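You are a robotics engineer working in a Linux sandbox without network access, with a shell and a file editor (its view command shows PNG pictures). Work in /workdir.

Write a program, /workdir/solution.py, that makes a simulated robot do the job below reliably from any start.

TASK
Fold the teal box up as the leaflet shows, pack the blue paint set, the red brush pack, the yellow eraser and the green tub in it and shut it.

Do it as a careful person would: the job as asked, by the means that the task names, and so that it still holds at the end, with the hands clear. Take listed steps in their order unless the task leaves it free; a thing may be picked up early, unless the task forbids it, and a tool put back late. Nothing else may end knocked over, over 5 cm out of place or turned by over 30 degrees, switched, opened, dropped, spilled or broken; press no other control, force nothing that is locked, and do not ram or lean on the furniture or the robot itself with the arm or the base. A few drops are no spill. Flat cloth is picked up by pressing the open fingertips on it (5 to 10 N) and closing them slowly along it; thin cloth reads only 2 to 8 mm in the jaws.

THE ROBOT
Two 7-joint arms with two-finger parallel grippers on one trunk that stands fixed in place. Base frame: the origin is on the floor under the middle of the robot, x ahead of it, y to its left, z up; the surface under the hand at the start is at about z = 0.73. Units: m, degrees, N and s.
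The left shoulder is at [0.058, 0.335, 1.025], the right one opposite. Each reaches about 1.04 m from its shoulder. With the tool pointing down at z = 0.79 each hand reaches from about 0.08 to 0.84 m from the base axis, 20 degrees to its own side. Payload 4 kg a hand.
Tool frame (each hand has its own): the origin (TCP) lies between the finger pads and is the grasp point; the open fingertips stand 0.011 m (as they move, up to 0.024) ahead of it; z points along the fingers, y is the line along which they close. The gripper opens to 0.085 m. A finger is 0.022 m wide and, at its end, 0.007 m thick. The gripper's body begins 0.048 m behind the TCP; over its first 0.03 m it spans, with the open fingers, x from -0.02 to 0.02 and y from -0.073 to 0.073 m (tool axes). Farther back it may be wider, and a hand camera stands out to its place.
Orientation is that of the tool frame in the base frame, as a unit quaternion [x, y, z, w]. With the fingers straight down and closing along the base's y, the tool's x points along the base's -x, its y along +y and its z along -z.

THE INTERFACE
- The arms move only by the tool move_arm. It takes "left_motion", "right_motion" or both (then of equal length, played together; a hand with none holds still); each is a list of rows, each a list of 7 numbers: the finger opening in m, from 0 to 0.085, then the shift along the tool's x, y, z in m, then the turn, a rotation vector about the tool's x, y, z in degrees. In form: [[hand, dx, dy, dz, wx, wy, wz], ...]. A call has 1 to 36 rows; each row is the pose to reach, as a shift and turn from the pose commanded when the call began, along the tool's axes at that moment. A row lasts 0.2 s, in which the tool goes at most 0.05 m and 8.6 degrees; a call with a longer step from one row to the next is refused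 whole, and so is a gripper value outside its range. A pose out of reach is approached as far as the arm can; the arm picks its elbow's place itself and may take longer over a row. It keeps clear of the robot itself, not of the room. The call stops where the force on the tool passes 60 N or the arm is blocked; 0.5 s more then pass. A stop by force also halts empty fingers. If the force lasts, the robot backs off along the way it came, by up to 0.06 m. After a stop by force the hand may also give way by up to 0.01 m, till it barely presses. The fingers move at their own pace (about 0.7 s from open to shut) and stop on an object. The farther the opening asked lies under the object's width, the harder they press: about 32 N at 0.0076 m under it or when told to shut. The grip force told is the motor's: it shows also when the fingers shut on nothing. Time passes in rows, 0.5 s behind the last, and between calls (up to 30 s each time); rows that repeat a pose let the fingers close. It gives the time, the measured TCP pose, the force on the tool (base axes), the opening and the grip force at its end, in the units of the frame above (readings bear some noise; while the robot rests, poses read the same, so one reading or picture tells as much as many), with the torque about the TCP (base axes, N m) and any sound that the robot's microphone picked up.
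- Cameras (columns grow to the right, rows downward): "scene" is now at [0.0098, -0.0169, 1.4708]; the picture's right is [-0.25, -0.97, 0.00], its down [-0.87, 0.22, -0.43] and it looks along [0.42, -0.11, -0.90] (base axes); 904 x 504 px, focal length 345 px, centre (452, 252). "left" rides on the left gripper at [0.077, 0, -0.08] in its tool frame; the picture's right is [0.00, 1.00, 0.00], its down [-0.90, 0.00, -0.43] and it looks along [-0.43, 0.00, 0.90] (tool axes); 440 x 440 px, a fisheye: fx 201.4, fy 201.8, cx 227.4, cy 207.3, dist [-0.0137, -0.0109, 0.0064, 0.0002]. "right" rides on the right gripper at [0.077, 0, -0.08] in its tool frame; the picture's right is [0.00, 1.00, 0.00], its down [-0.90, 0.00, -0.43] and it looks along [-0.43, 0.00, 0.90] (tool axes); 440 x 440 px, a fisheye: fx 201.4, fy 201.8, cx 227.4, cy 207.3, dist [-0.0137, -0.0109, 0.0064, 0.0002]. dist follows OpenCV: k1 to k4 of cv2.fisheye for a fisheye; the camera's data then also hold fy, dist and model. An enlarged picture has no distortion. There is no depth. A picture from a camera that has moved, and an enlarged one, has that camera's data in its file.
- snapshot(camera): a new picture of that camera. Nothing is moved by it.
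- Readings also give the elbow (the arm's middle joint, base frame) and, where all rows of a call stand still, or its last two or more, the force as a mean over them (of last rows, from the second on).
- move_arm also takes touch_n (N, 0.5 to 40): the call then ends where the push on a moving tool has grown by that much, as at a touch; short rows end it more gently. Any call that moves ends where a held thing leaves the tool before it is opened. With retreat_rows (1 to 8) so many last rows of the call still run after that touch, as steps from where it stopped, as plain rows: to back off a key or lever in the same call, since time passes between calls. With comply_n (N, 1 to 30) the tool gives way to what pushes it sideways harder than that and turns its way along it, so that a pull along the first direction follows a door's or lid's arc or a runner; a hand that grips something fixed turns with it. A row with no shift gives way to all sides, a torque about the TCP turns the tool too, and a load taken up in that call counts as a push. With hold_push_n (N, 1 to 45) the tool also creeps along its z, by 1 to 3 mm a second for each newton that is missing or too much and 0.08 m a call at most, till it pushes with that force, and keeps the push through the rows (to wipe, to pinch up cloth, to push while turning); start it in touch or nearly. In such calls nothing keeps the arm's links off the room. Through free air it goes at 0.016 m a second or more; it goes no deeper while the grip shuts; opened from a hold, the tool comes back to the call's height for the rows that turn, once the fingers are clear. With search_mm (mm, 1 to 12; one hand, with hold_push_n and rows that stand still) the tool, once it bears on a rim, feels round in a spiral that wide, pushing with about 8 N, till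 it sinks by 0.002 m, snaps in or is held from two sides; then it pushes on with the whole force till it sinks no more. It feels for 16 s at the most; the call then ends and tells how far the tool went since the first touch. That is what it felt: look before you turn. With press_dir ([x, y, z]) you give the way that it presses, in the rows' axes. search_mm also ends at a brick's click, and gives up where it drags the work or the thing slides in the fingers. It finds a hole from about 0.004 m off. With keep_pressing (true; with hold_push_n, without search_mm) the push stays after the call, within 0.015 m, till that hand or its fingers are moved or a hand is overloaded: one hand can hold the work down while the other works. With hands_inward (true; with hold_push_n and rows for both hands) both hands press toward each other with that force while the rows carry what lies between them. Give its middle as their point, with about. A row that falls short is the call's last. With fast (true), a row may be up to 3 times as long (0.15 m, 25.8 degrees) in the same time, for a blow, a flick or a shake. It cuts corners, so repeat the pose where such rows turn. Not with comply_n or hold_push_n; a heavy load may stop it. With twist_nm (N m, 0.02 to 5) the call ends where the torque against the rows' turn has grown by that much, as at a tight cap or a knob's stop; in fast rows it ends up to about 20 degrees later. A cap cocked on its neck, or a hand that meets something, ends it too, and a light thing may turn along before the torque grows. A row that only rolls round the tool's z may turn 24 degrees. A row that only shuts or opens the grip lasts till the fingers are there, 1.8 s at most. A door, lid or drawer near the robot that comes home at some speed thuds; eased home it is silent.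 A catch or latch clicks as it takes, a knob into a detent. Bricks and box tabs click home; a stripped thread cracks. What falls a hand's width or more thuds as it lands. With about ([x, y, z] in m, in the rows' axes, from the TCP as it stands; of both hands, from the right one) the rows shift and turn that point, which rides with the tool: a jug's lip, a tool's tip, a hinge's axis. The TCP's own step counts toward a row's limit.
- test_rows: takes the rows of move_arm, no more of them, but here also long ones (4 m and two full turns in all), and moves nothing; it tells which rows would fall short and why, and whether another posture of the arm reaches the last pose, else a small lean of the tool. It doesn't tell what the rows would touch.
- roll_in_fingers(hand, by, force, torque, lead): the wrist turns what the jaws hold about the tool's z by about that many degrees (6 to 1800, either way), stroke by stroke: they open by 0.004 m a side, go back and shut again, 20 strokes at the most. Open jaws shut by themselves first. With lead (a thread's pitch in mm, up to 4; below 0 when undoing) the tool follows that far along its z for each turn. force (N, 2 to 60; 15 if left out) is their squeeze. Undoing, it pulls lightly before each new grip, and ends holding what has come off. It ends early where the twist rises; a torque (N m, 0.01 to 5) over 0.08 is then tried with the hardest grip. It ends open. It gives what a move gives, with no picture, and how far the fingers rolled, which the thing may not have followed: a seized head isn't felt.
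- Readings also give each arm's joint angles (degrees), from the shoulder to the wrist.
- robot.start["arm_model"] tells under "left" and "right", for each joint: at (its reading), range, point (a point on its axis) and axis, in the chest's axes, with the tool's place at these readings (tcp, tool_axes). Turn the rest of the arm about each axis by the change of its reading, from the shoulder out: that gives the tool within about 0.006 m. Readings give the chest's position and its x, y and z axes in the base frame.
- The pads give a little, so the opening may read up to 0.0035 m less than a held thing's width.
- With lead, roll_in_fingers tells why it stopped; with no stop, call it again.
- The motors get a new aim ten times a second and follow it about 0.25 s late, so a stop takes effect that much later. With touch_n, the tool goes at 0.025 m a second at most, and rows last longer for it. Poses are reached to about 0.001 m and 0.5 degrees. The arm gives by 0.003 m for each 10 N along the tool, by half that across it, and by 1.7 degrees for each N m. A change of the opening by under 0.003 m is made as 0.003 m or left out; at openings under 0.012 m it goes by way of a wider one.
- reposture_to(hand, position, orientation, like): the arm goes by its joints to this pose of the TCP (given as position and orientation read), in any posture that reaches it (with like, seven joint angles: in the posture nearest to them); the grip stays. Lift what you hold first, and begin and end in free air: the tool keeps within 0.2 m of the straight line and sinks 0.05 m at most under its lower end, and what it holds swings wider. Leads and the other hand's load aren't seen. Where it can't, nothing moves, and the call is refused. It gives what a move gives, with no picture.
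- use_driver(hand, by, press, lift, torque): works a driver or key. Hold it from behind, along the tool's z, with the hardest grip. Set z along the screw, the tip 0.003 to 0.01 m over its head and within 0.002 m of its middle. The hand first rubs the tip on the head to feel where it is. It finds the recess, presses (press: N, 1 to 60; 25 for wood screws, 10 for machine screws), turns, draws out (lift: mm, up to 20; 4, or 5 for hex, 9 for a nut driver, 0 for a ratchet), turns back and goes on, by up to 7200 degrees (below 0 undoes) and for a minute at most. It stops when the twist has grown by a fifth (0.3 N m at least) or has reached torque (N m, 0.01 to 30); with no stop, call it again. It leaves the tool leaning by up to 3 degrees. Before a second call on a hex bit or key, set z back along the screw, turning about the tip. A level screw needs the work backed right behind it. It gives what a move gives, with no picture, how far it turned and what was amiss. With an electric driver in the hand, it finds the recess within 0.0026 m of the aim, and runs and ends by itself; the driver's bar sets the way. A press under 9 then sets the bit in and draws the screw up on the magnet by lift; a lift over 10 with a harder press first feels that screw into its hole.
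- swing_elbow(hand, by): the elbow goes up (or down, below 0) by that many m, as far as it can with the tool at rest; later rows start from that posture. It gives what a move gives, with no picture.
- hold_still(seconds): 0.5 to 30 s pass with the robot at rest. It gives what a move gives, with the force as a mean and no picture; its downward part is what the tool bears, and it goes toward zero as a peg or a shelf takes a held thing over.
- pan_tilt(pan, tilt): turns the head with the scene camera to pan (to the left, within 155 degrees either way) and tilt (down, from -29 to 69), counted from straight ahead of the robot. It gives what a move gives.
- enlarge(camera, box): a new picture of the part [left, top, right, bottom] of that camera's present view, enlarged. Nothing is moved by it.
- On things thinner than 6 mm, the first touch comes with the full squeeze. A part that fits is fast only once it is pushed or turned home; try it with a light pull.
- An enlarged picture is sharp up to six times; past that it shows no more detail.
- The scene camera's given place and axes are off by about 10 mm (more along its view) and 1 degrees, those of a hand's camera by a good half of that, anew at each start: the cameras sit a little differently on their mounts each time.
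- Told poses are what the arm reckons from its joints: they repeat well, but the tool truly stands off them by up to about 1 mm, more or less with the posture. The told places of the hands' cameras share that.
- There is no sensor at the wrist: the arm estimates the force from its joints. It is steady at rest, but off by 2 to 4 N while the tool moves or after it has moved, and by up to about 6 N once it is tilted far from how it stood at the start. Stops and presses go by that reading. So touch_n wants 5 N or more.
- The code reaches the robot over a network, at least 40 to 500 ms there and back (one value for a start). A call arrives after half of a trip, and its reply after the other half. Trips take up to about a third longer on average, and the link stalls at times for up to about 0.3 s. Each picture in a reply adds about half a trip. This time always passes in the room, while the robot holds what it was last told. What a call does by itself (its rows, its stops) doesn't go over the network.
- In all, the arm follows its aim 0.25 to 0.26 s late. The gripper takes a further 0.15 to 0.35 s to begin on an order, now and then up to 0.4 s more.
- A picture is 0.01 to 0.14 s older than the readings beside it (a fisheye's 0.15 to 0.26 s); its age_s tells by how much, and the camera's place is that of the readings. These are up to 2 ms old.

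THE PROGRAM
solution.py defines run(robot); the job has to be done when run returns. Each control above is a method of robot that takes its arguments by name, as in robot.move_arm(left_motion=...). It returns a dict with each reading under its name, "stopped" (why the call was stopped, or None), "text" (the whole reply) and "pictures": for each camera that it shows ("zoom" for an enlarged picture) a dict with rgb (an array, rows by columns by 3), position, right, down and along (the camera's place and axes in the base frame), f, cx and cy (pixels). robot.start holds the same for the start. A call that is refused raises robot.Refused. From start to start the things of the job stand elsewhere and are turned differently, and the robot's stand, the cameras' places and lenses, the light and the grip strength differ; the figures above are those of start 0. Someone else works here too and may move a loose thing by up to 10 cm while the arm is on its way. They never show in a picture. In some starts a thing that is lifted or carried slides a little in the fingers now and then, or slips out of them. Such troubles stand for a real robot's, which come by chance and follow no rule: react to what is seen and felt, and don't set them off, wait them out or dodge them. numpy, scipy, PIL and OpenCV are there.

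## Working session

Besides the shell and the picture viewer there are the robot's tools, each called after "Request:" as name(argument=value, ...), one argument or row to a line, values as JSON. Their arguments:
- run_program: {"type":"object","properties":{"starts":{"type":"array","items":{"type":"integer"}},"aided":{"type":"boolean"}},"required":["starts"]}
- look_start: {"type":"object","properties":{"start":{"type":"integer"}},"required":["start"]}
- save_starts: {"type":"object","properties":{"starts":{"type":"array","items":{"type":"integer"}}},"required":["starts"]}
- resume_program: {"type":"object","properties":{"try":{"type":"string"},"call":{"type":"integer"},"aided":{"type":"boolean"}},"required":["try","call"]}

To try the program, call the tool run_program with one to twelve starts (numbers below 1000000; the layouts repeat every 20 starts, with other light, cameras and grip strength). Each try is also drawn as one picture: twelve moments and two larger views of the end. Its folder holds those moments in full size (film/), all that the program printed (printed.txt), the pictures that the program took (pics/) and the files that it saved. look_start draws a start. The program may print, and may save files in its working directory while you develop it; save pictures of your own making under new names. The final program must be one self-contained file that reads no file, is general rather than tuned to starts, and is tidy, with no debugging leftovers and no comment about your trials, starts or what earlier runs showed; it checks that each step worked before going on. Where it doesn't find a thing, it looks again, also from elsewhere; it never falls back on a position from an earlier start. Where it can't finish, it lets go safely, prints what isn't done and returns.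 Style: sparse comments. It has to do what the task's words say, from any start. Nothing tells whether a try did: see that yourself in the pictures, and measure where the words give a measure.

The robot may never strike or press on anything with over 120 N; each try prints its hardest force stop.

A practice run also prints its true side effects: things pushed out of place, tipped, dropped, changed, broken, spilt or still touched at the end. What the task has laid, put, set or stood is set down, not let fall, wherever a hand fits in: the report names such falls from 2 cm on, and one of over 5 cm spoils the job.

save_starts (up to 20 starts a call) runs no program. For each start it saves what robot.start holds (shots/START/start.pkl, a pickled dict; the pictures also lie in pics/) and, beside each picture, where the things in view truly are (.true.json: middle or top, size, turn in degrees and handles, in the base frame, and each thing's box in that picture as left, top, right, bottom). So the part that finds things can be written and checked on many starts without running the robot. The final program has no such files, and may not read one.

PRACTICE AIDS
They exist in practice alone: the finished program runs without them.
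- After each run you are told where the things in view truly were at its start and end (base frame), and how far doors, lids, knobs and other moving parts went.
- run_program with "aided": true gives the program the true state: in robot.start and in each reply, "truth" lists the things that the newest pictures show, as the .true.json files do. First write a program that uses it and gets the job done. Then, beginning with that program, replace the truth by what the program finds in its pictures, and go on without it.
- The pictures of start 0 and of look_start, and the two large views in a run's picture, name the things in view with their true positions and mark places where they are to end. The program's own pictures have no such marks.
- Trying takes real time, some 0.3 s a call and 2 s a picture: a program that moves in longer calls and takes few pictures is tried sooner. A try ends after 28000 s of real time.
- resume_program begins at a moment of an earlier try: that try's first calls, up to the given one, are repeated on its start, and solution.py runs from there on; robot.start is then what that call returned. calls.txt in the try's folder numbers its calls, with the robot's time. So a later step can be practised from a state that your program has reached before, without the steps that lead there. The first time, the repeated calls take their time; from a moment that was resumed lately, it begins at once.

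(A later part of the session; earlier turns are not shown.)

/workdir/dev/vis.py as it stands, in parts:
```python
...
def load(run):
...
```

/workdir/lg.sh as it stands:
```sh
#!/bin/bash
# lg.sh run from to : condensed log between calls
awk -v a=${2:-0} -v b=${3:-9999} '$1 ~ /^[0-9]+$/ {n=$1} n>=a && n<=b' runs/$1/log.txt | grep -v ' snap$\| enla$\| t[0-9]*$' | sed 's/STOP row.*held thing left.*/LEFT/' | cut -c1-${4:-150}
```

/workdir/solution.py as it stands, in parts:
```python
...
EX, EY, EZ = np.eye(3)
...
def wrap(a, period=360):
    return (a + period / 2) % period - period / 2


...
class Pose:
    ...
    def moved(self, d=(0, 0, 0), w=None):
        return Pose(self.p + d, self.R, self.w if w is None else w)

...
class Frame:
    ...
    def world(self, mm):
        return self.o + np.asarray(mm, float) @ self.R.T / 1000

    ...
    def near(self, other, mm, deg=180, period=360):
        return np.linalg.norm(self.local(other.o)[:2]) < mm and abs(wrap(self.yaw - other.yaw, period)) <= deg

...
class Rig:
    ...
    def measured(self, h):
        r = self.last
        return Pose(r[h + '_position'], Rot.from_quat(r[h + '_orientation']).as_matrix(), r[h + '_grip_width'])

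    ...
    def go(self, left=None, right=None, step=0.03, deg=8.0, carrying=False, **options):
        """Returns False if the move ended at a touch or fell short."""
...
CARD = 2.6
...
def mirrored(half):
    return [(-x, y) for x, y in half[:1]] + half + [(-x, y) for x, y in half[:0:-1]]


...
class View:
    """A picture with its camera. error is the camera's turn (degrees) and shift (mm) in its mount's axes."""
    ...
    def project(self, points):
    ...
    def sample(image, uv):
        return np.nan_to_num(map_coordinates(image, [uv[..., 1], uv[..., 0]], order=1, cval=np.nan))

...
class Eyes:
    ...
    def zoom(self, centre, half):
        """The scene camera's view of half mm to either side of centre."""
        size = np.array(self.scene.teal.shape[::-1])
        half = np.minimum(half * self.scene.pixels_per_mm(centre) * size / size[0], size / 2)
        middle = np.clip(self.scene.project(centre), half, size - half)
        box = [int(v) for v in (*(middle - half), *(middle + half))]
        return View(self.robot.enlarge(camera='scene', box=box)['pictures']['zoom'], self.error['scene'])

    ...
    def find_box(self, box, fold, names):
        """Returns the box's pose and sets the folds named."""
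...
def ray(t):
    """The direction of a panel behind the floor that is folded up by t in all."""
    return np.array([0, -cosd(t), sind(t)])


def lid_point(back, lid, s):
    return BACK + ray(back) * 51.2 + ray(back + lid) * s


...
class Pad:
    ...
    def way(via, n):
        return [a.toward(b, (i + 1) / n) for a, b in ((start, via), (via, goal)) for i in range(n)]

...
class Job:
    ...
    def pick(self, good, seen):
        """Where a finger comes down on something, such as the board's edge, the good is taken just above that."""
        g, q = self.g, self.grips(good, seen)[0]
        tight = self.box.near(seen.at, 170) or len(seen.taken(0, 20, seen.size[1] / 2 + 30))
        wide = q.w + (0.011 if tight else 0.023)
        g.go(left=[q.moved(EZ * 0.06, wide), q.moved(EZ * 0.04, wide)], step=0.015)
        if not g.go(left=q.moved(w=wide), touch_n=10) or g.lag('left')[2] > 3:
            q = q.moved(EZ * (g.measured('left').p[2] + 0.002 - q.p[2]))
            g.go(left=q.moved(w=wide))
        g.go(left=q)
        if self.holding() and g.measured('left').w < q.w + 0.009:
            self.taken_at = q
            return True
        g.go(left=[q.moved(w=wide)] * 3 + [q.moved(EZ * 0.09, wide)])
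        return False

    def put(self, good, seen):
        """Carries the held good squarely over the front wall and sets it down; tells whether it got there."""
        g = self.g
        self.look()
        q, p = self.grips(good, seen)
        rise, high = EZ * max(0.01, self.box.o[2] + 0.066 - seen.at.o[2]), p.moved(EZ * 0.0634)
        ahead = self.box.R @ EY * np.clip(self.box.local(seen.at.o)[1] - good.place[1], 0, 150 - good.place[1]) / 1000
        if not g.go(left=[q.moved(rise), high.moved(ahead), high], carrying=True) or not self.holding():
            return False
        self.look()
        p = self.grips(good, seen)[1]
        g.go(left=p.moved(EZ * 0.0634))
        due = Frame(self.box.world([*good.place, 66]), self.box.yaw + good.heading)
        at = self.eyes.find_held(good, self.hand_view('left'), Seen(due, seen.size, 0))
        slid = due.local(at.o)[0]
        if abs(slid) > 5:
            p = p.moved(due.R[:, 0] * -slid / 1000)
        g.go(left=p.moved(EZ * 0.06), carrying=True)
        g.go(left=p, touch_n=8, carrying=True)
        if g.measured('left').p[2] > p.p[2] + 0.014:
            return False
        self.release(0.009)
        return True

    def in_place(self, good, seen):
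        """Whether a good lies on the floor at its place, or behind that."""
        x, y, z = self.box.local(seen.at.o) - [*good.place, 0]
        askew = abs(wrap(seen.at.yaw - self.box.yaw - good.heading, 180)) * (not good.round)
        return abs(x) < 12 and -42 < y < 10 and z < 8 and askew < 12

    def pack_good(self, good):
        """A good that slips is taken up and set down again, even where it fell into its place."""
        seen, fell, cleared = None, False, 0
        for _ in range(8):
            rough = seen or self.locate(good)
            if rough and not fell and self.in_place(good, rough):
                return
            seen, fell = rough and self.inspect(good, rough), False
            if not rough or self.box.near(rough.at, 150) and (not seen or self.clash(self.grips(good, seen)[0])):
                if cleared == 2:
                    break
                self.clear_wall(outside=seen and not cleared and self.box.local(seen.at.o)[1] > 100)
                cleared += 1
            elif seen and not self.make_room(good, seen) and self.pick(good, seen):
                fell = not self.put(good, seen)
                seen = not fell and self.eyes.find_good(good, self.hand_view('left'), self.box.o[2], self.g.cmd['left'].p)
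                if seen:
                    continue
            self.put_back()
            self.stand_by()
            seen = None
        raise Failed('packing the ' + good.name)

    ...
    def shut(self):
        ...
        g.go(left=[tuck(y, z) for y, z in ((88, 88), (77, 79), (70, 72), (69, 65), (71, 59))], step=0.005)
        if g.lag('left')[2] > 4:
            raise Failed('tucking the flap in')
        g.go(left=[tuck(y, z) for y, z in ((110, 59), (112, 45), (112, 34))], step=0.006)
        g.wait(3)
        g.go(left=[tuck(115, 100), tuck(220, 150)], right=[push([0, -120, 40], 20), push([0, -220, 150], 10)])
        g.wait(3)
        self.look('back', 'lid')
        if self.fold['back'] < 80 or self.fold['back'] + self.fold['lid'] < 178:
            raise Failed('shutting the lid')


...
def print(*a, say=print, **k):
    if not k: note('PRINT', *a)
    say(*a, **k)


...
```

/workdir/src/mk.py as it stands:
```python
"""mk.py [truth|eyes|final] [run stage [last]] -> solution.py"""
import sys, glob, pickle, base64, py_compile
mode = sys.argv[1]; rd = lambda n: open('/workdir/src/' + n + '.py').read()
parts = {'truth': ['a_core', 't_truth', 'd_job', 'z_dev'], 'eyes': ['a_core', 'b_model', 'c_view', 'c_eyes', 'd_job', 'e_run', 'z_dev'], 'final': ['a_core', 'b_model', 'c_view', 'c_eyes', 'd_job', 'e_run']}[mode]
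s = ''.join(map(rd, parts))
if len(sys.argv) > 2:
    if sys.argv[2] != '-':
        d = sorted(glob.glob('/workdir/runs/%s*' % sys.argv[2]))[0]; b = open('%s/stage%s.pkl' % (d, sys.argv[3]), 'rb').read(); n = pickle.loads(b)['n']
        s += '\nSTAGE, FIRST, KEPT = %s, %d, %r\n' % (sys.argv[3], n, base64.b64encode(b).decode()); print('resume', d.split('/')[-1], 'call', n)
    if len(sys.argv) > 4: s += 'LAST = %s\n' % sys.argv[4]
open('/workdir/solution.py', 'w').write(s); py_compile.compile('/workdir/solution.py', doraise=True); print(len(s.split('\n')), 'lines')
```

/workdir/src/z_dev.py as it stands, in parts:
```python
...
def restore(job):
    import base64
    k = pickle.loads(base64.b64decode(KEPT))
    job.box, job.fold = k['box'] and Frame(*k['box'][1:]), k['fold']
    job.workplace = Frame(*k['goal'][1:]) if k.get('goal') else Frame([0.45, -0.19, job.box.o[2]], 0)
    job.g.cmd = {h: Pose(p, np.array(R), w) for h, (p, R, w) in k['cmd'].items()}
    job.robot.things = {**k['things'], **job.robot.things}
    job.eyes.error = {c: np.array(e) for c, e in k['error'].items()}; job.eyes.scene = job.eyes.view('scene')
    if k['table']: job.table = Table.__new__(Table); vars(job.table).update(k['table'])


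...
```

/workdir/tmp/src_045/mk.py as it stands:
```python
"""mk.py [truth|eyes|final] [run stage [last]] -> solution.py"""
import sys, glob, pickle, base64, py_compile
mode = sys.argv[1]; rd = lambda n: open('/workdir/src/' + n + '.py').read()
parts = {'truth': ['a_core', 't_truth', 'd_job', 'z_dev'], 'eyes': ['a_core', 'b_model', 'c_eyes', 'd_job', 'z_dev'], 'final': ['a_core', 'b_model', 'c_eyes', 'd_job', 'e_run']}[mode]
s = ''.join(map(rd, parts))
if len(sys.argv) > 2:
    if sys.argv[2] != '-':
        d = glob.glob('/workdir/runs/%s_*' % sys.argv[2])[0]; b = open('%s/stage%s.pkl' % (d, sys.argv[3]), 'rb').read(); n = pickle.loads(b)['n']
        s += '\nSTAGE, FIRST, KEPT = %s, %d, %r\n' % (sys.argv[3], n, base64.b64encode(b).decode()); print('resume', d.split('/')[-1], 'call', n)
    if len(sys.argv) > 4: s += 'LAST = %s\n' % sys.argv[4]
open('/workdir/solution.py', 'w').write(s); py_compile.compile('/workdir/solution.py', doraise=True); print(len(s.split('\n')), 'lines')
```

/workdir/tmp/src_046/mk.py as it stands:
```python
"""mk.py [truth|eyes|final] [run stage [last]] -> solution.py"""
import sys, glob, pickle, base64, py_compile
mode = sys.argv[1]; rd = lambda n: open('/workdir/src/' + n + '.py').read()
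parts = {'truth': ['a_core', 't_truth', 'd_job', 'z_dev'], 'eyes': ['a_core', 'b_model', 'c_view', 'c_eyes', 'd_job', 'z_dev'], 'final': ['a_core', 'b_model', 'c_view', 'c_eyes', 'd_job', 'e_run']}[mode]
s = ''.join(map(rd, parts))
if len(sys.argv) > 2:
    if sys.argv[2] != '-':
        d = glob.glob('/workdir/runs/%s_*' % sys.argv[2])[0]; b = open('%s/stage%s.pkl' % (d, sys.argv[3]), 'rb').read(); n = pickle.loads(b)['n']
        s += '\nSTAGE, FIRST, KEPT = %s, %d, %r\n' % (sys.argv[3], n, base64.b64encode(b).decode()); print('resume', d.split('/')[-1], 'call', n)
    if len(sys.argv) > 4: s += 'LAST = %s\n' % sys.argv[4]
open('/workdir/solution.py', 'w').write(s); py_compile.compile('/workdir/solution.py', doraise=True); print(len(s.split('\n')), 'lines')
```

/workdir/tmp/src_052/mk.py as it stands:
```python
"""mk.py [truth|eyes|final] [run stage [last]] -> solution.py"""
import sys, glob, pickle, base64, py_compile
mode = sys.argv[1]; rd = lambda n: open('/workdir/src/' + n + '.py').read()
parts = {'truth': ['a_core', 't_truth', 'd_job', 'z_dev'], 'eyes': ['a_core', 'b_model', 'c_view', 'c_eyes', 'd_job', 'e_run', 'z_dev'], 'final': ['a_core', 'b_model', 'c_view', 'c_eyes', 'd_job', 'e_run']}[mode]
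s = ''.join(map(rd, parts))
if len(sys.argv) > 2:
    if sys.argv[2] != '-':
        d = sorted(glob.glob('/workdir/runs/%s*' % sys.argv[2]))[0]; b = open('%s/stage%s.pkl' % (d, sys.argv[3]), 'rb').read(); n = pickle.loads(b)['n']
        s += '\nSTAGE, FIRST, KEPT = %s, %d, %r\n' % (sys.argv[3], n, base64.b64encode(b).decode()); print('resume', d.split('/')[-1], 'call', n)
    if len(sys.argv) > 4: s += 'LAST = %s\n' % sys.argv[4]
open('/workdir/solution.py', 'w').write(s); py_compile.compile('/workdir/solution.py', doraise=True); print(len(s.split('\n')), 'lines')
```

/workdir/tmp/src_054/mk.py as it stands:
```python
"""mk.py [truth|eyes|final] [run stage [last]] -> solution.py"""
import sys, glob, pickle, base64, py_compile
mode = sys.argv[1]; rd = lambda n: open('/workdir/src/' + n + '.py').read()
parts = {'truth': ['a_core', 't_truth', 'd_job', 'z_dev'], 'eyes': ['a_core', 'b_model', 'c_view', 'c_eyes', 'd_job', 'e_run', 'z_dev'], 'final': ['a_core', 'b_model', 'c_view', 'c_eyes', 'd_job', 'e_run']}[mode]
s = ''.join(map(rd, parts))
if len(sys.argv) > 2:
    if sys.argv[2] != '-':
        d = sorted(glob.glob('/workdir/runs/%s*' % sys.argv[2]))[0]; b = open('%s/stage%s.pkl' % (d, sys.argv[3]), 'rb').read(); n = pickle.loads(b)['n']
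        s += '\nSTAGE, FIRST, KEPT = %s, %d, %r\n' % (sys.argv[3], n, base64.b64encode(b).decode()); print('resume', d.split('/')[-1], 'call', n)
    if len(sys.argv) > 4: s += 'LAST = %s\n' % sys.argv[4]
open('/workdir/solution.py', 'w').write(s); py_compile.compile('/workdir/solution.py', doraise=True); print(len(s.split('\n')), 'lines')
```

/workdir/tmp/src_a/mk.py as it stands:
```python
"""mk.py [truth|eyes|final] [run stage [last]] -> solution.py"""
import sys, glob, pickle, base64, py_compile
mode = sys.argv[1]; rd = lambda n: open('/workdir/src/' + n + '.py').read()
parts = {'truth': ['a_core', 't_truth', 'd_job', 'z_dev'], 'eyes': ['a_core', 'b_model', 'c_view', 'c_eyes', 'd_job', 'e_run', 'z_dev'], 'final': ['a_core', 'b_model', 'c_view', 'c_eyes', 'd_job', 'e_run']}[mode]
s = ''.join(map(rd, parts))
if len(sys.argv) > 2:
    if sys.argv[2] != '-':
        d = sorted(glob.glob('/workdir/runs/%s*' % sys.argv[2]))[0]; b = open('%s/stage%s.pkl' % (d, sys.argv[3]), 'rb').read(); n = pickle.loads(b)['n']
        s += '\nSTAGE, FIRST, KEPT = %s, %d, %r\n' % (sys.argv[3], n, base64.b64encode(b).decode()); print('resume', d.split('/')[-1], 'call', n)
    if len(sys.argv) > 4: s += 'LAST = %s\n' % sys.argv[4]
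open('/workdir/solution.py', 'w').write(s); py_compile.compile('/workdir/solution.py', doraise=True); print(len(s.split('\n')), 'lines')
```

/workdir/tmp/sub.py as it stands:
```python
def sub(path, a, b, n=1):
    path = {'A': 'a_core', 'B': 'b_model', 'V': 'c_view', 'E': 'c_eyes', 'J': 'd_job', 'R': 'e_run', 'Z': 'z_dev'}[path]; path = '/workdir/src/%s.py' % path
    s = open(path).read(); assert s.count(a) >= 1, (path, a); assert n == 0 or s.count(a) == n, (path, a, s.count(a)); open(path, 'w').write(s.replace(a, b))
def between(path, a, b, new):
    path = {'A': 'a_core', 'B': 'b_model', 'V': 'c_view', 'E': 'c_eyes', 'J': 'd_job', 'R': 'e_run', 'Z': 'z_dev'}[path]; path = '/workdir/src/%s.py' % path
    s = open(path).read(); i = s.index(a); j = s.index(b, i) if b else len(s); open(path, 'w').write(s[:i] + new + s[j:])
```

Request:
resume_program(
  try="068_start37",
  call=248,
  aided=true,
)

```text
start 37: the program ran to its end; ended at 912 s after 137 calls; force stops 0; side effects: box pans was dropped, not set down; picture: runs/075_start37/film.png
truly, at the start (base frame, m): teal box middle [0.498, -0.18, 0.731], turned -155.0 degrees; blue paint set middle [0.508, 0.255, 0.752], turned -22.0 degrees; teal box inside top [0.498, -0.181, 0.733], turned -155.0 degrees; red brush pack middle [0.541, 0.336, 0.751], turned -22.0 degrees; yellow eraser middle [0.432, 0.181, 0.751], turned -22.0 degrees; green tub middle [0.51, 0.149, 0.76], turned -22.0 degrees; teal box left side middle [0.595, -0.135, 0.731], turned to -0.0 degrees (shut 90.0, open 0.0); teal box front wall middle [0.451, -0.077, 0.731], turned to -0.0 degrees (shut 90.0, open 0.0); teal box left front ear middle [0.548, -0.033, 0.731], turned to -0.0 degrees (shut 90.0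, open 0.0); teal box back wall middle [0.545, -0.282, 0.731], turned to -0.0 degrees (shut 90.0, open 0.0); teal box wall top middle [0.439, -0.051, 0.731], turned to -0.0 degrees (shut 90.0, open 0.0); teal box right side middle [0.4, -0.224, 0.731], turned to -0.0 degrees (shut 90.0, open 0.0); teal box left back ear middle [0.642, -0.237, 0.731], turned to 0.0 degrees (shut 90.0, open 0.0); teal box inner wall middle [0.427, -0.025, 0.731], turned to -0.0 degrees (shut 90.0, open 0.0); teal box right front ear middle [0.354, -0.122, 0.731], turned to -0.0 degrees (shut 90.0, open 0.0); starter goods board middle [0.503, 0.244, 0.736], turned -22.0 degrees
truly, at the end (base frame, m): teal box middle [0.461, -0.194, 0.731], turned -180.0 degrees; blue paint set middle [0.458, -0.213, 0.743], turned 0.0 degrees; teal box inside top [0.461, -0.195, 0.733], turned -180.0 degrees; red brush pack middle [0.458, -0.252, 0.742], turned 0.0 degrees; yellow eraser middle [0.432, -0.146, 0.742], turned 0.0 degrees; green tub middle [0.49, -0.146, 0.751], turned -20.0 degrees; teal box wall top middle [0.46, -0.11, 0.783], turned to 89.9 degrees (shut 90.0, open 0.0); teal box front wall middle [0.46, -0.107, 0.757], turned to 89.4 degrees (shut 90.0, open 0.0); teal box inner wall middle [0.46, -0.114, 0.757], turned to 89.3 degrees (shut 90.0, open 0.0); teal box lid flap middle [0.46, -0.118, 0.758], turned to 87.4 degrees (shut 90.0, open 0.0); teal box right front ear middle [0.408, -0.111, 0.757], turned to 89.6 degrees (shut 90.0, open 0.0); teal box back wall middle [0.461, -0.281, 0.757], turned to 88.6 degrees (shut 90.0, open 0.0); teal box right back ear middle [0.408, -0.277, 0.757], turned to 89.5 degrees (shut 90.0, open 0.0); teal box left back ear middle [0.514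, -0.277, 0.757], turned to 89.5 degrees (shut 90.0, open 0.0); teal box lid middle [0.461, -0.2, 0.781], turned to 92.5 degrees (shut 90.0, open 0.0); teal box left lid wing middle [0.539, -0.197, 0.761], turned to 87.9 degrees (shut 90.0, open 0.0)
truly, parts that move: teal box left side turns from 90 (shut) to 0 (open) degrees: -0 at the start, -0 to 89.9 on the way, 89.2 at the end; teal box front wall turns from 90 (shut) to 0 (open) degrees: -0 at the start, -0 to 89.8 on the way, 89.4 at the end; teal box left front ear turns from 90 (shut) to 0 (open) degrees: -0 at the start, -0 to -0 on the way, -0 at the end; teal box back wall turns from 90 (shut) to 0 (open) degrees: -0 at the start, -0 to 90.5 on the way, 88.6 at the end; teal box wall top turns from 90 (shut) to 0 (open) degrees: -0 at the start, -0 to 92.9 on the way, 89.9 at the end; teal box right side turns from 90 (shut) to 0 (open) degrees: -0 at the start, -0 to 89.9 on the way, 89.2 at the end; teal box left back ear turns from 90 (shut) to 0 (open) degrees: 0 at the start, 0 to 91.9 on the way, 89.5 at the end; teal box inner wall turns from 90 (shut) to 0 (open) degrees: -0 at the start, -0 to 89.4 on the way, 89.3 at the end
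FAILED shutting the lid
```

```bash
cd /workdir; ./lg.sh 075_start37 0 9999 140 | grep -v 'swing:\|stand_by\|set_elbow\|shut:\|release\|lead:109[123]\|put:133[28]\|pick:1310' | head -130; cat runs/075_start37/printed.txt
```

```text
249 :0 t616 T93 F90 I86 S+ 90 S- 90 P67 EB+ 92 EB- 91 W+ 88 W- 86
250 restore:1583 snap box(-2,-0 y-0 t0)
== stage 7 pack (after call 250)
251 locate:1225 enla EF- 90
    good m0.3 red brush pack [ 76. 540.] z12 err [-3.  3.] y0 foot12
    good m0.4 red brush pack [ 81. 535.] z12 err [ 1. -2.] y0 foot12
    good m1.2 blue paint set [ 48. 450.] z12 err [ 1. -6.] y2 foot12
    good m0.7 yellow eraser [-31. 374.] z12 err [-1. -8.] y5 foot12
    good m0.4 green tub [ 51. 347.] z12 err [ 3. -3.] y28 foot12
256 pick:1311 t632 L4(80,535,19.2) w43.5
257 pick:1314 t633 L4(81,535,17.7) w25.5 g10
    DROP brush 60
259 put:1328 t639 L-20(-1,60,70.1) e(-1,-1,-2) w25.5 g10 box(-1,-1 y-0 t0)
260 put:1328 t640 L-20(-1,60,72.1) e(-1,-0,-2) w42.2
261 put:1328 t642 L-20(-1,60,70.3) e(-1,-0,-2) w22.1
    lies [-3. 59. 12.] tilt 0 yaw -1.0
    good m1.5 red brush pack [ 4. 58.] z3 err [ 6. -0.] y1 foot3
    good m0.5 red brush pack [-2. 56.] z3 err [ 0. -3.] y0 foot3
    good m2.3 blue paint set [ 37. 449.] z12 err [-11.  -6.] y-24 foot12
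    good m0.7 yellow eraser [-34. 389.] z12 err [-5.  8.] y5 foot12
    good m2.1 FELL green tub [ 49. 367.] z12 err [-0. 19.] y5 foot12
269 clear_wall:1277 t654 L6(-29,440,286.9) e(2,0,1) w0.0 g22
274 lead:1095 t671 R36(-15,60,91.9) w9.5 g30 box(-1,-7 y-0 t21) EB- 85 EB+ 85 B21
275 lead:1095 t673 R26(-15,83,34.1) w9.5 g30 box(0,-1 y-0 t0) B10
276 lead:1097 t679 R24(2,-331,299.1) w40.5
278 clear_wall:1284 t684 R22(-0,-97,69.7) w0.0 g20 box(-1,-1 y-0 t0)
279 clear_wall:1285 t688 R22(0,-86,70.4) w0.0 g20 box(-1,1 y-0 t0)
280 clear_wall:1286 t692 R24(1,-331,299.1) w40.1
    good red brush pack None 
    good m1.5 red brush pack [  4. -59.] z3 err [ 6. -0.] y1 foot3
    good m0.4 blue paint set [ 43. 457.] z12 err [-3.  2.] y0 foot12
    good m0.4 blue paint set [ 48. 452.] z12 err [ 1. -3.] y0 foot12
    good m0.7 yellow eraser [-31. 374.] z12 err [-1. -7.] y-1 foot12
    good m0.2 green tub [ 51. 346.] z12 err [ 2. -3.] y23 foot12
290 pick:1311 t707 L4(48,452,22.9) w70.4
291 pick:1314 t708 L4(48,452,18.1) w52.0 g18
    DROP paint 47
293 put:1328 t713 L-2(-2,47,70.6) e(-2,0,-2) w52.0 g18 box(-1,-1 y-0 t0)
294 put:1328 t715 L-2(-2,47,74.6) e(-2,0,-2) w68.3
295 put:1328 t716 L-2(-2,47,70.0) e(-2,0,-2) w48.3
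    lies [-4. 47. 13.] tilt 0 yaw 0.0
    good m1.4 blue paint set [-0. 47.] z3 err [4. 0.] y1 foot3
    good m0.4 blue paint set [-2. 45.] z3 err [ 2. -3.] y1 foot3
    good m0.8 yellow eraser [-34. 389.] z12 err [-4.  9.] y7 foot12
    good m1.7 green tub [ 47. 353.] z12 err [-1.  5.] y30 foot12
302 clear_wall:1277 t727 L2(-34,438,286.7) e(-3,-1,1) w0.0 g25
307 lead:1095 t743 R36(-15,61,91.4) w9.5 g30 box(-1,-7 y-0 t20) EB- 83 EB+ 83 B20
308 lead:1095 t745 R24(-15,84,33.7) w9.5 g30 box(-1,0 y-0 t0) T91 B11 L16
309 lead:1097 t751 R22(1,-333,299.2) w40.5
311 clear_wall:1284 t756 R22(1,-97,70.3) w0.0 g21
312 clear_wall:1285 t760 R22(-0,-86,70.4) w0.0 g20
313 clear_wall:1286 t764 R22(4,-334,299.2) w40.1
    good blue paint set None 
    good m1.2 blue paint set [ -1. -20.] z3 err [ 3. -0.] y1 foot3
    good m0.4 yellow eraser [-34. 380.] z12 err [-2.  2.] y-1 foot12
    good m0.5 yellow eraser [-33. 379.] z12 err [-1.  1.] y-0 foot12
    good m1.1 green tub [ 48. 349.] z12 err [1. 2.] y23 foot12
323 pick:1311 t783 L4(-33,379,21.9) w62.6
324 pick:1314 t784 L4(-32,379,18.6) w43.2 g8
326 put:1328 t789 L-2(-30,47,71.1) e(-2,-0,-1) w43.2 g8 box(-1,-1 y0 t0)
    held yellow eraser [-32.  46.] z66 err [-3. -1.] y-0 foot65
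331 put:1339 t795 L-2(-29,47,9.8) w43.2 g8
    good m0.5 yellow eraser [-31.  48.] z3 err [-1.  0.] y1 foot3
    good m0.5 green tub [ 44. 349.] z12 err [-3.  3.] y20 foot12
    good m0.7 green tub [ 46. 348.] z12 err [-1.  2.] y26 foot12
341 pick:1311 t816 L2(45,348,30.1) w54.1
342 pick:1314 t818 L2(45,348,27.5) w36.0 g17
    DROP tub 118
344 put:1328 t822 L2(28,118,81.5) w36.0 g17
345 put:1328 t824 L2(29,118,84.2) w51.7
346 put:1328 t825 L2(29,118,81.5) w32.0
    lies [ 54. 109.  18.] tilt 0 yaw -19.0
    good m0.6 green tub [ 55. 111.] z0 err [1. 2.] y21 foot0
    good m1.8 green tub [ 52. 110.] z0 err [-2.  1.] y28 foot0
355 pick:1311 t842 L12(52,110,16.5) w42.8
356 pick:1314 t844 L12(52,110,15.9) w36.0 g18
358 put:1328 t846 L14(29,48,81.0) w36.0 g18
    held (unseen) green tub [29. 47.] z66 err [1. 1.] y-70 foot66
363 put:1339 t852 L14(29,47,18.6) w36.0 g18
    good m0.8 green tub [27. 47.] z3 err [-1.  0.] y16 foot3
== stage 8 shut (after call 367)
    saw B 10/11 L 16/16 P 67/67 W- 87/86 W+ 88/88
    saw S- 89/89 S+ 90/89
    saw B 86/89 L 82/92
PRINT FAILED shutting the lid
FAILED shutting the lid
```

```bash
cd /workdir; ls runs/075_start37/pics | grep zoom.png | tail -2; grep -a -h -A0 'saw B [0-9]*/[0-9]* L [0-9]*/[0-9]*$' runs/0[5-7]*/log.txt | awk '{split($3,b,"/"); if (b[1]>70) print}' | awk '{printf "%s %s | ", $3,$5}'; sed -n 222,290p solution.py; cp $(ls runs/075_start37/pics/*zoom.png | tail -1) tmp/z.png
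```

```text
421_zoom.png
437_zoom.png
89/90 90/91 | 89/90 90/91 | 89/90 90/91 | 85/88 92/91 | 88/90 90/91 | 86/87 92/90 | 89/90 92/91 | 89/90 91/91 | 85/87 90/88 | 87/90 92/92 | 89/90 91/91 | 88/90 94/91 | 87/90 93/92 | 88/90 94/92 | 87/90 93/92 | 88/90 94/91 | 87/90 94/91 | 88/90 94/92 | 88/90 94/91 | 88/90 94/91 | 87/90 94/91 | 86/90 95/92 | 87/90 95/92 | 88/90 94/92 | 88/90 94/92 | 88/90 94/92 | 87/90 93/91 | 87/90 95/91 | 86/87 91/91 | 88/90 94/92 | 88/90 94/92 | 87/89 92/92 | 86/87 91/91 | 85/88 96/94 | 85/88 97/93 | 87/90 97/93 | 88/89 92/92 | 86/89 98/93 | 85/88 98/92 | 87/90 98/92 | 87/90 98/92 | 86/89 82/92 | def mirrored(half):
    return [(-x, y) for x, y in half[:1]] + half + [(-x, y) for x, y in half[:0:-1]]


def blank():
    """name: (parent, outline as it lies flat); an outline runs anticlockwise and begins with its crease."""
    shapes = {
        'floor': (None, mirrored([(81.5, -86.6), (81.5, 86.6)])),
        'front': ('floor', mirrored([(82, 86.6), (82, 137.8)])),
        'top': ('front', mirrored([(82, 137.8), (82, 144.5)])),
        'inner': ('top', mirrored([(78.5, 144.5), (76.5, 194.7), (63, 194.7), (61, 197.2), (28, 197.2), (26, 194.7)])),
        'back': ('floor', mirrored([(-82, -86.6), (-82, -137.7)])),
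        'lid': ('back', mirrored([(-77.5, -137.7), (-77.5, -300.7)])),
        'flap': ('lid', mirrored([(-72.4, -300.7), (-60.4, -343.7)]))}
    ear = lambda end: [(EAR_FOOT, 83.3), (130.8, 83.3), (130.8, end - 20), (120, end), (EAR_FOOT, end)]
    for s, tag in ((-1, '-'), (1, '+')):
        for name, parent, outline, e in (
                ('side', 'floor', [(81.5, 83.3), (81.5, -83.3), (132.7, -83.3), (132.7, 83.3)], 1),
                ('front ear', 'side' + tag, ear(143.7), 1), ('back ear', 'side' + tag, ear(141.5), -1),
                ('wing', 'lid', [(77.5, -142.7), (77.5, -295), (120, -278), (120, -190), (109.5, -170.7),
                                 (101.5, -158.2), (91.5, -148.2)], 1)):
            points = [(s * x, e * y) for x, y in outline]
            shapes[name + tag] = parent, points if s * e > 0 else points[1::-1] + points[:1:-1]
    return shapes


class Panel:
    def __init__(self, parent, outline):
        corners = np.array([(x, y, CARD / 2) for x, y in outline])
        self.parent, self.pivot, self.axis = parent, corners[0], corners[1] - corners[0]
        points, tangents = [], []
        for a, b in zip(corners, np.roll(corners, -1, 0)):
            if abs(a[0]) == abs(b[0]) == EAR_FOOT:
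                continue
            length = np.linalg.norm(b - a)
            for s in np.linspace(0, 1, int(length / 5) + 2)[1:-1]:
                points.append(a + (b - a) * s)
                tangents.append((b - a) / length)
        self.points, self.tangents = np.array(points), np.array(tangents)


PANELS = {name: Panel(*shape) for name, shape in blank().items()}
FLAT = dict.fromkeys(PANELS, 0.0)


def descendants(name):
    return [name] + [d for n, p in PANELS.items() if p.parent == name for d in descendants(n)]


def outline(box, fold, eye, names=PANELS):
    """Points on the edges of the faces that look toward eye, the edges' directions and their outward normals."""
    placed = {'floor': (np.eye(3), np.zeros(3))}

    def place(name):
        if name not in placed:
            panel = PANELS[name]
            (R, t), bend = place(panel.parent), turn(panel.axis, fold[name])
            placed[name] = R @ bend, t + R @ (panel.pivot - bend @ panel.pivot)
        return placed[name]

    parts, eye = [], box.local(eye)
    for name in names:
        (R, t), panel = place(name), PANELS[name]
        points, tangents = panel.points @ R.T + t, panel.tangents @ R.T
        face = R[:, 2] * np.sign(R[:, 2] @ (eye - points[0]))
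        parts.append((points + face * CARD / 2, tangents, panel.tangents[:, [1, 0, 2]] * [1, -1, 0] @ R.T))
    points, tangents, normals = map(np.vstack, zip(*parts))
    return box.world(points), tangents @ box.R.T, normals @ box.R.T
```

View /workdir/tmp/z.png

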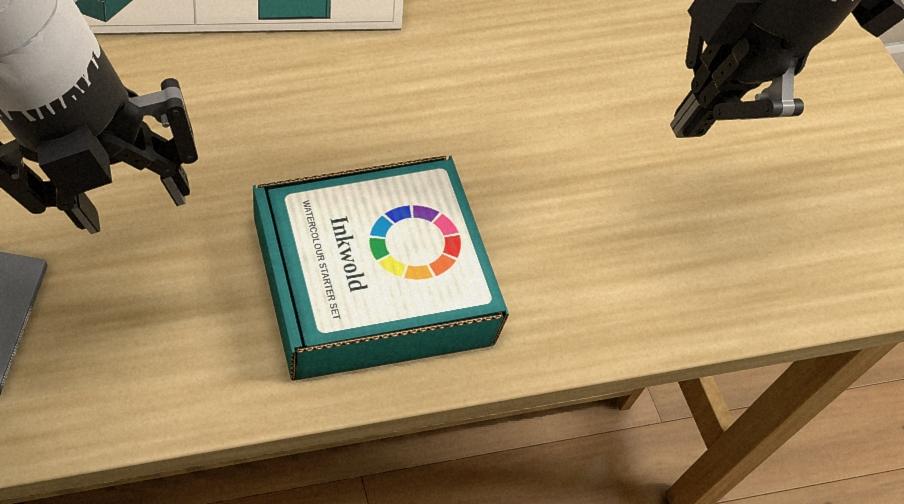

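```bash
cd /workdir; python3 src/mk.py eyes >/dev/null; cat > tmp/t40.py <<'E'
import sys,glob,pickle,os,numpy as np,cv2
sys.path.insert(0,'/workdir')
import solution as S
from PIL import Image
def cases():
    for d in sorted(glob.glob('/workdir/runs/0[5-7]*')):
        if not os.path.exists(d+'/index.pkl') or not os.path.exists(d+'/stage8.pkl'): continue
        idx=pickle.load(open(d+'/index.pkl','rb')); k=pickle.load(open(d+'/stage8.pkl','rb'))
        zs=sorted(glob.glob(d+'/pics/*zoom.png')); es=[e for e in idx if e['name']=='zoom']
        for f,e in list(zip(zs[::-1],es[::-1]))[:1]:
            T=e['things']
            if 'teal box lid' not in T or T['teal box back wall']['now']<70: continue
            pic=dict(e['cam'],rgb=np.array(Image.open(f).convert('RGB')))
            t=T['teal box']; yield d,S.View(pic,np.array(k['error']['scene'])),S.Frame([*t['centre'][:2],k['box'][1][2]],S.wrap(t['yaw']+180)),k,T['teal box back wall']['now'],T['teal box lid']['now']
if __name__=='__main__':
  out=[]
  for d,v,box,k,B,L in cases():
    xs=np.arange(-85,85,.5); ss=np.arange(-5,170,.5)
    up=-S.ray(B+L+90)*1.3
    P=np.array([S.lid_point(B,L,s)+up for s in ss])[:,None]+xs[None,:,None]*S.EX
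    teal=v.sample(v.teal,v.project(box.world(P)))
    a=np.median(teal[60:280],0); b=np.median(teal[:,70:270],1)
    xi=xs[(a<.5)&(abs(xs)<73)]; si=ss[(b<.5)&(ss>4)&(ss<158)]
    print(os.path.basename(d),B,L,xi[[0,-1]],si[[0,-1]]); out.append([*xi[[0,-1]],*si[[0,-1]]])
  print(np.median(out,0))
E
python3 tmp/t40.py | tail -50; sed -n '/^def ray/,/^def axes/p' solution.py
```

```text
052_start16 90.3 90.9 [-69.5  70.5] [  8.  152.5]
054_start10 90.5 91.4 [-70.5  70.5] [  8. 153.]
054_start4 90.4 91.0 [-70.  70.] [  9.  153.5]
054_start7 88.2 92.5 [-67.5  72. ] [  8.5 152.5]
055_start0 87.5 90.7 [-70.   70.5] [  6.5 151.5]
055_start12 90.4 91.2 [-69.5  70.5] [  7.5 152. ]
055_start16 87.3 89.8 [-69.5  70. ] [  7.5 152. ]
055_start17 90.4 91.0 [-69.5  70.5] [  7.  151.5]
055_start2 90.5 91.0 [-68.5  71.5] [  7. 152.]
056_start16 87.2 88.4 [-70.  70.] [  8.  152.5]
057_start16 89.9 91.7 [-70.   69.5] [  8.  152.5]
058_start2 90.5 91.4 [-68.5  71.5] [  7.5 152. ]
059_start23 90.4 90.8 [-69.5  70. ] [  7.5 152. ]
059_start25 89.9 92.0 [-70.   69.5] [  7. 151.]
059_start26 89.7 91.8 [-69.5  71. ] [  8.  152.5]
059_start28 89.6 91.9 [-68.5  71.5] [  7.5 152. ]
059_start29 89.8 91.4 [-69.5  70. ] [  7.5 151.5]
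060_start33 90.4 91.2 [-69.5  70. ] [  7.5 151.5]
060_start35 89.6 92.1 [-70.5  69. ] [  7.5 152. ]
060_start38 90.4 91.0 [-69.5  70.5] [  9.  153.5]
060_start39 90.4 90.7 [-69.   70.5] [  8.5 153. ]
060_start43 90.2 91.4 [-69.  71.] [  8. 153.]
061_start51 89.6 91.9 [-70.   70.5] [  8. 153.]
062_start30 90.0 91.7 [-69.5  69.5] [  7.5 151.5]
062_start32 90.1 92.0 [-69.5  70.5] [  8.5 153. ]
062_start34 89.8 92.0 [-70.  70.] [  8. 153.]
062_start40 90.0 91.6 [-70.   69.5] [  6. 150.]
062_start45 90.3 90.8 [-69.5  70. ] [  7.5 151.5]
062_start71 90.2 91.1 [-70.  71.] [  7.5 153. ]
064_start32 87.4 91.2 [-68.5  71.5] [  8.5 153. ]
064_start36 89.7 92.3 [-69.5  70.5] [  7.5 152.5]
064_start41 89.9 92.0 [-69.   70.5] [  8.  152.5]
064_start44 89.3 91.8 [-69.5  70. ] [  7.5 151.5]
064_start46 87.4 91.1 [-69.   70.5] [  7.  151.5]
067_start32 87.6 94.0 [-68.  72.] [  9.  153.5]
068_start22 88.5 93.1 [-69.5  70. ] [  7.5 152. ]
068_start37 89.5 92.8 [-69.  71.] [  9.  153.5]
068_start48 89.1 92.5 [-69.  71.] [  7.5 152.5]
068_start49 89.1 92.6 [-70.  70.] [  8.  152.5]
068_start52 88.4 92.5 [-69.   70.5] [  9.  153.5]
068_start67 89.7 91.9 [-69.  71.] [  6.5 151. ]
074_start37 89.6 92.4 [-69.  71.] [  9.5 154. ]
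075_start37 88.6 92.5 [-69.5  70.5] [  9. 154.]
[-69.5  70.5   7.5 152.5]
def ray(t):
    """The direction of a panel behind the floor that is folded up by t in all."""
    return np.array([0, -cosd(t), sind(t)])


def lid_point(back, lid, s):
    return BACK + ray(back) * 51.2 + ray(back + lid) * s


def axes(y, z):
```

```bash
cd /workdir; cat > tmp/t41.py <<'E'
import sys; sys.path.insert(0,'/workdir/tmp')
from t40 import *
err=[]
for d,v,box,k,B,L in cases():
    e=S.Eyes(None); e.zoom=lambda *a: v
    fold={**S.FLAT,**k['fold']}; b=e.find_box(S.Frame(*k['box'][1:]) if S.Frame(*k['box'][1:]).near(box,20,6) else box,fold,('back','lid'))
    err.append([fold['back']-B,fold['back']+fold['lid']-B-L])
    print('%s %.1f/%.1f sum %.1f/%.1f'%(os.path.basename(d),fold['back'],B,fold['back']+fold['lid'],B+L),end=' | ')
print(); print(np.mean(err,0),np.std(err,0),np.abs(err).max(0))
E
python3 tmp/t41.py | tail -1
cat > tmp/e3.py <<'E'
import sys; sys.path.insert(0,'/workdir/tmp')
from sub import *
sub('B','''        'flap': ('lid', mirrored([(-72.4, -300.7), (-60.4, -343.7)]))}''','''        'flap': ('lid', mirrored([(-72.4, -300.7), (-60.4, -343.7)])),
        # The white label on the lid's outer face has the teal round it, so its outline runs the other way.
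        'label': ('lid', mirrored([(70, -145.3), (70, -290)]))}''')
sub('B','''        parts.append((points + face * CARD / 2, tangents, panel.tangents[:, [1, 0, 2]] * [1, -1, 0] @ R.T))''','''        if name != 'label' or face @ R[:, 2] < 0:
            parts.append((points + face * CARD / 2, tangents, panel.tangents[:, [1, 0, 2]] * [1, -1, 0] @ R.T))''')
E
python3 tmp/e3.py; python3 src/mk.py eyes; python3 tmp/t41.py; grep -n "PANELS\|FLAT" solution.py
```

```text
[-2.49070793 -0.18865488] [0.8340328  1.82170989] [4.39543287 4.0813564 ]
1647 lines
052_start16 89.1/90.3 sum 180.9/181.2 | 054_start10 89.2/90.5 sum 179.3/181.9 | 054_start4 89.5/90.4 sum 181.4/181.4 | 054_start7 85.4/88.2 sum 180.8/180.7 | 055_start0 86.3/87.5 sum 177.8/178.2 | 055_start12 89.0/90.4 sum 180.5/181.6 | 055_start16 86.1/87.3 sum 177.4/177.1 | 055_start17 89.7/90.4 sum 182.0/181.4 | 055_start2 89.8/90.5 sum 181.7/181.5 | 056_start16 86.0/87.2 sum 176.0/175.6 | 057_start16 88.4/89.9 sum 182.1/181.6 | 058_start2 89.6/90.5 sum 182.0/181.9 | 059_start23 88.7/90.4 sum 181.8/181.2 | 059_start25 88.9/89.9 sum 182.8/181.9 | 059_start26 88.6/89.7 sum 181.6/181.5 | 059_start28 88.3/89.6 sum 182.1/181.5 | 059_start29 88.5/89.8 sum 181.8/181.2 | 060_start33 88.5/90.4 sum 182.3/181.6 | 060_start35 88.6/89.6 sum 182.2/181.7 | 060_start38 89.0/90.4 sum 181.1/181.4 | 060_start39 88.7/90.4 sum 181.7/181.1 | 060_start43 88.3/90.2 sum 181.7/181.6 | 061_start51 87.6/89.6 sum 180.4/181.5 | 062_start30 87.3/90.0 sum 181.1/181.7 | 062_start32 88.7/90.1 sum 182.8/182.1 | 062_start34 89.0/89.8 sum 182.5/181.8 | 062_start40 88.2/90.0 sum 182.3/181.6 | 062_start45 88.7/90.3 sum 181.5/181.1 | 062_start71 88.5/90.2 sum 181.6/181.3 | 064_start32 86.6/87.4 sum 178.2/178.6 | 064_start36 88.6/89.7 sum 181.5/182.0 | 064_start41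 88.6/89.9 sum 181.5/181.9 | 064_start44 88.1/89.3 sum 181.5/181.1 | 064_start46 86.7/87.4 sum 178.1/178.5 | 067_start32 87.0/87.6 sum 180.8/181.6 | 068_start22 87.4/88.5 sum 181.6/181.6 | 068_start37 88.8/89.5 sum 182.3/182.3 | 068_start48 88.4/89.1 sum 181.4/181.6 | 068_start49 88.3/89.1 sum 181.6/181.7 | 068_start52 87.5/88.4 sum 180.9/180.9 | 068_start67 89.0/89.7 sum 181.3/181.6 | 074_start37 88.8/89.6 sum 182.1/182.0 | 075_start37 87.9/88.6 sum 180.7/181.1 | 
[-1.2419545   0.00851306] [0.49932679 0.63471354] [2.75854146 2.60208956]
265:PANELS = {name: Panel(*shape) for name, shape in blank().items()}
266:FLAT = dict.fromkeys(PANELS, 0.0)
270:    return [name] + [d for n, p in PANELS.items() if p.parent == name for d in descendants(n)]
273:def outline(box, fold, eye, names=PANELS):
279:            panel = PANELS[name]
286:        (R, t), panel = place(name), PANELS[name]
390:    def search(self, box, fold, panels=PANELS):
413:    def refine(self, box, fold, names=(), panels=PANELS):
476:        points = outline(apply(x), FLAT, box.o + EZ)[0]
481:    seen = [view.search(box, FLAT) for _, view in views]
484:        matches = [view.match(outline(at, FLAT, view.eye), reach) for (_, view), at in zip(views, seen)]
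560:        return max((self.scene.refine(self.scene.search(b, FLAT), FLAT) for b in guesses), key=lambda f: f[1])[0]
573:        known = [n for n in PANELS if not any(n in descendants(m) for m in names)]
721:RIM = np.vstack([p.points[::4] for p in PANELS.values()])
760:        self.box, self.table, self.workplace, self.fold = None, None, None, dict(FLAT)
991:                        152 if h == 'left' else 158, 168, 80, 70, PANELS[name].parent)
```

```bash
cd /workdir; cat > tmp/e4.py <<'E'
import sys; sys.path.insert(0,'/workdir/tmp')
from sub import *
sub('J',"self.fold['back'] + self.fold['lid'] < 178","self.fold['back'] + self.fold['lid'] < 179")
sub('J','''                cleared += 1
''','''                cleared, fell = cleared + 1, True
''')
sub('J','''            q = q.moved(EZ * (g.measured('left').p[2] + 0.002 - q.p[2]))
            g.go(left=q.moved(w=wide))
''','''            q = q.moved(EZ * (g.measured('left').p[2] - q.p[2]))
''')
sub('J','''the good is taken just above that."""''','''the good is taken at that height."""''')
sub('J',"if g.measured('left').p[2] > p.p[2] + 0.014:","if g.measured('left').p[2] - p.p[2] > 0.014 + self.taken_at.p[2] - q.p[2]:")
sub('J',"return abs(x) < 12 and -42","return abs(x) < max(12, good.size[0] / 4) and -42")
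E
python3 tmp/e4.py; python3 src/mk.py eyes 068_start37 7 9; echo "DROPS = dict(brush=[(0,-157,0),60], paint=[47], tub=[61])" >> solution.py; sed -i "s/job.box, job.fold = k\['box'\] and Frame(\*k\['box'\]\[1:\]), k\['fold'\]/job.box, job.fold = k['box'] and Frame(*k['box'][1:]), {**FLAT, **k['fold']}/" solution.py src/z_dev.py; grep -c 'FLAT, \*\*k' solution.py; python3 -m py_compile solution.py
```

```text
resume 068_start37 call 248
1649 lines
1
```

Request:
resume_program(
  try="068_start37",
  call=248,
  aided=true,
)

```text
start 37: the program ran to its end; ended at 975 s after 170 calls; force stops 0; side effects: none; picture: runs/076_start37/film.png
truly, at the start (base frame, m): teal box middle [0.498, -0.18, 0.731], turned -155.0 degrees; blue paint set middle [0.508, 0.255, 0.752], turned -22.0 degrees; teal box inside top [0.498, -0.181, 0.733], turned -155.0 degrees; red brush pack middle [0.541, 0.336, 0.751], turned -22.0 degrees; yellow eraser middle [0.432, 0.181, 0.751], turned -22.0 degrees; green tub middle [0.51, 0.149, 0.76], turned -22.0 degrees; teal box left side middle [0.595, -0.135, 0.731], turned to -0.0 degrees (shut 90.0, open 0.0); teal box front wall middle [0.451, -0.077, 0.731], turned to -0.0 degrees (shut 90.0, open 0.0); teal box left front ear middle [0.548, -0.033, 0.731], turned to -0.0 degrees (shut 90.0, open 0.0); teal box back wall middle [0.545, -0.282, 0.731], turned to -0.0 degrees (shut 90.0, open 0.0); teal box wall top middle [0.439, -0.051, 0.731], turned to -0.0 degrees (shut 90.0, open 0.0); teal box right side middle [0.4, -0.224, 0.731], turned to -0.0 degrees (shut 90.0, open 0.0); teal box left back ear middle [0.642, -0.237, 0.731], turned to 0.0 degrees (shut 90.0, open 0.0); teal box inner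 wall middle [0.427, -0.025, 0.731], turned to -0.0 degrees (shut 90.0, open 0.0); teal box right front ear middle [0.354, -0.122, 0.731], turned to -0.0 degrees (shut 90.0, open 0.0); starter goods board middle [0.503, 0.244, 0.736], turned -22.0 degrees
truly, at the end (base frame, m): teal box middle [0.462, -0.214, 0.731], turned -179.0 degrees; blue paint set middle [0.461, -0.216, 0.743], turned 1.0 degrees; teal box inside top [0.462, -0.216, 0.733], turned -179.0 degrees; red brush pack middle [0.466, -0.277, 0.742], turned 2.0 degrees; yellow eraser middle [0.431, -0.166, 0.742], turned 1.0 degrees; green tub middle [0.491, -0.165, 0.751], turned -19.0 degrees; teal box wall top middle [0.461, -0.131, 0.782], turned to 90.7 degrees (shut 90.0, open 0.0); teal box front wall middle [0.46, -0.128, 0.757], turned to 89.4 degrees (shut 90.0, open 0.0); teal box inner wall middle [0.461, -0.135, 0.757], turned to 88.5 degrees (shut 90.0, open 0.0); teal box lid flap middle [0.461, -0.139, 0.757], turned to 86.8 degrees (shut 90.0, open 0.0); teal box right front ear middle [0.408, -0.132, 0.757], turned to 89.6 degrees (shut 90.0, open 0.0); teal box back wall middle [0.464, -0.302, 0.757], turned to 88.5 degrees (shut 90.0, open 0.0); teal box left back ear middle [0.517, -0.297, 0.757], turned to 89.5 degrees (shut 90.0, open 0.0); teal box right back ear middle [0.411, -0.299, 0.757], turned to 89.5 degrees (shut 90.0, open 0.0); teal box lid middle [0.462, -0.221, 0.78], turned to 93.1 degrees (shut 90.0, open 0.0); teal box right lid wing middle [0.385, -0.219, 0.76], turned to 87.9 degrees (shut 90.0, open 0.0)
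truly, parts that move: teal box left side turns from 90 (shut) to 0 (open) degrees: -0 at the start, -0 to 89.9 on the way, 89.4 at the end; teal box front wall turns from 90 (shut) to 0 (open) degrees: -0 at the start, -0 to 89.7 on the way, 89.4 at the end; teal box left front ear turns from 90 (shut) to 0 (open) degrees: -0 at the start, -0 to 89.6 on the way, 89.6 at the end; teal box back wall turns from 90 (shut) to 0 (open) degrees: -0 at the start, -0 to 90.5 on the way, 88.5 at the end; teal box wall top turns from 90 (shut) to 0 (open) degrees: -0 at the start, -0 to 92.8 on the way, 90.7 at the end; teal box right side turns from 90 (shut) to 0 (open) degrees: -0 at the start, -0 to 89.9 on the way, 89.4 at the end; teal box left back ear turns from 90 (shut) to 0 (open) degrees: 0 at the start, 0 to 91.9 on the way, 89.5 at the end; teal box inner wall turns from 90 (shut) to 0 (open) degrees: -0 at the start, -0 to 88.5 on the way, 88.5 at the end
```

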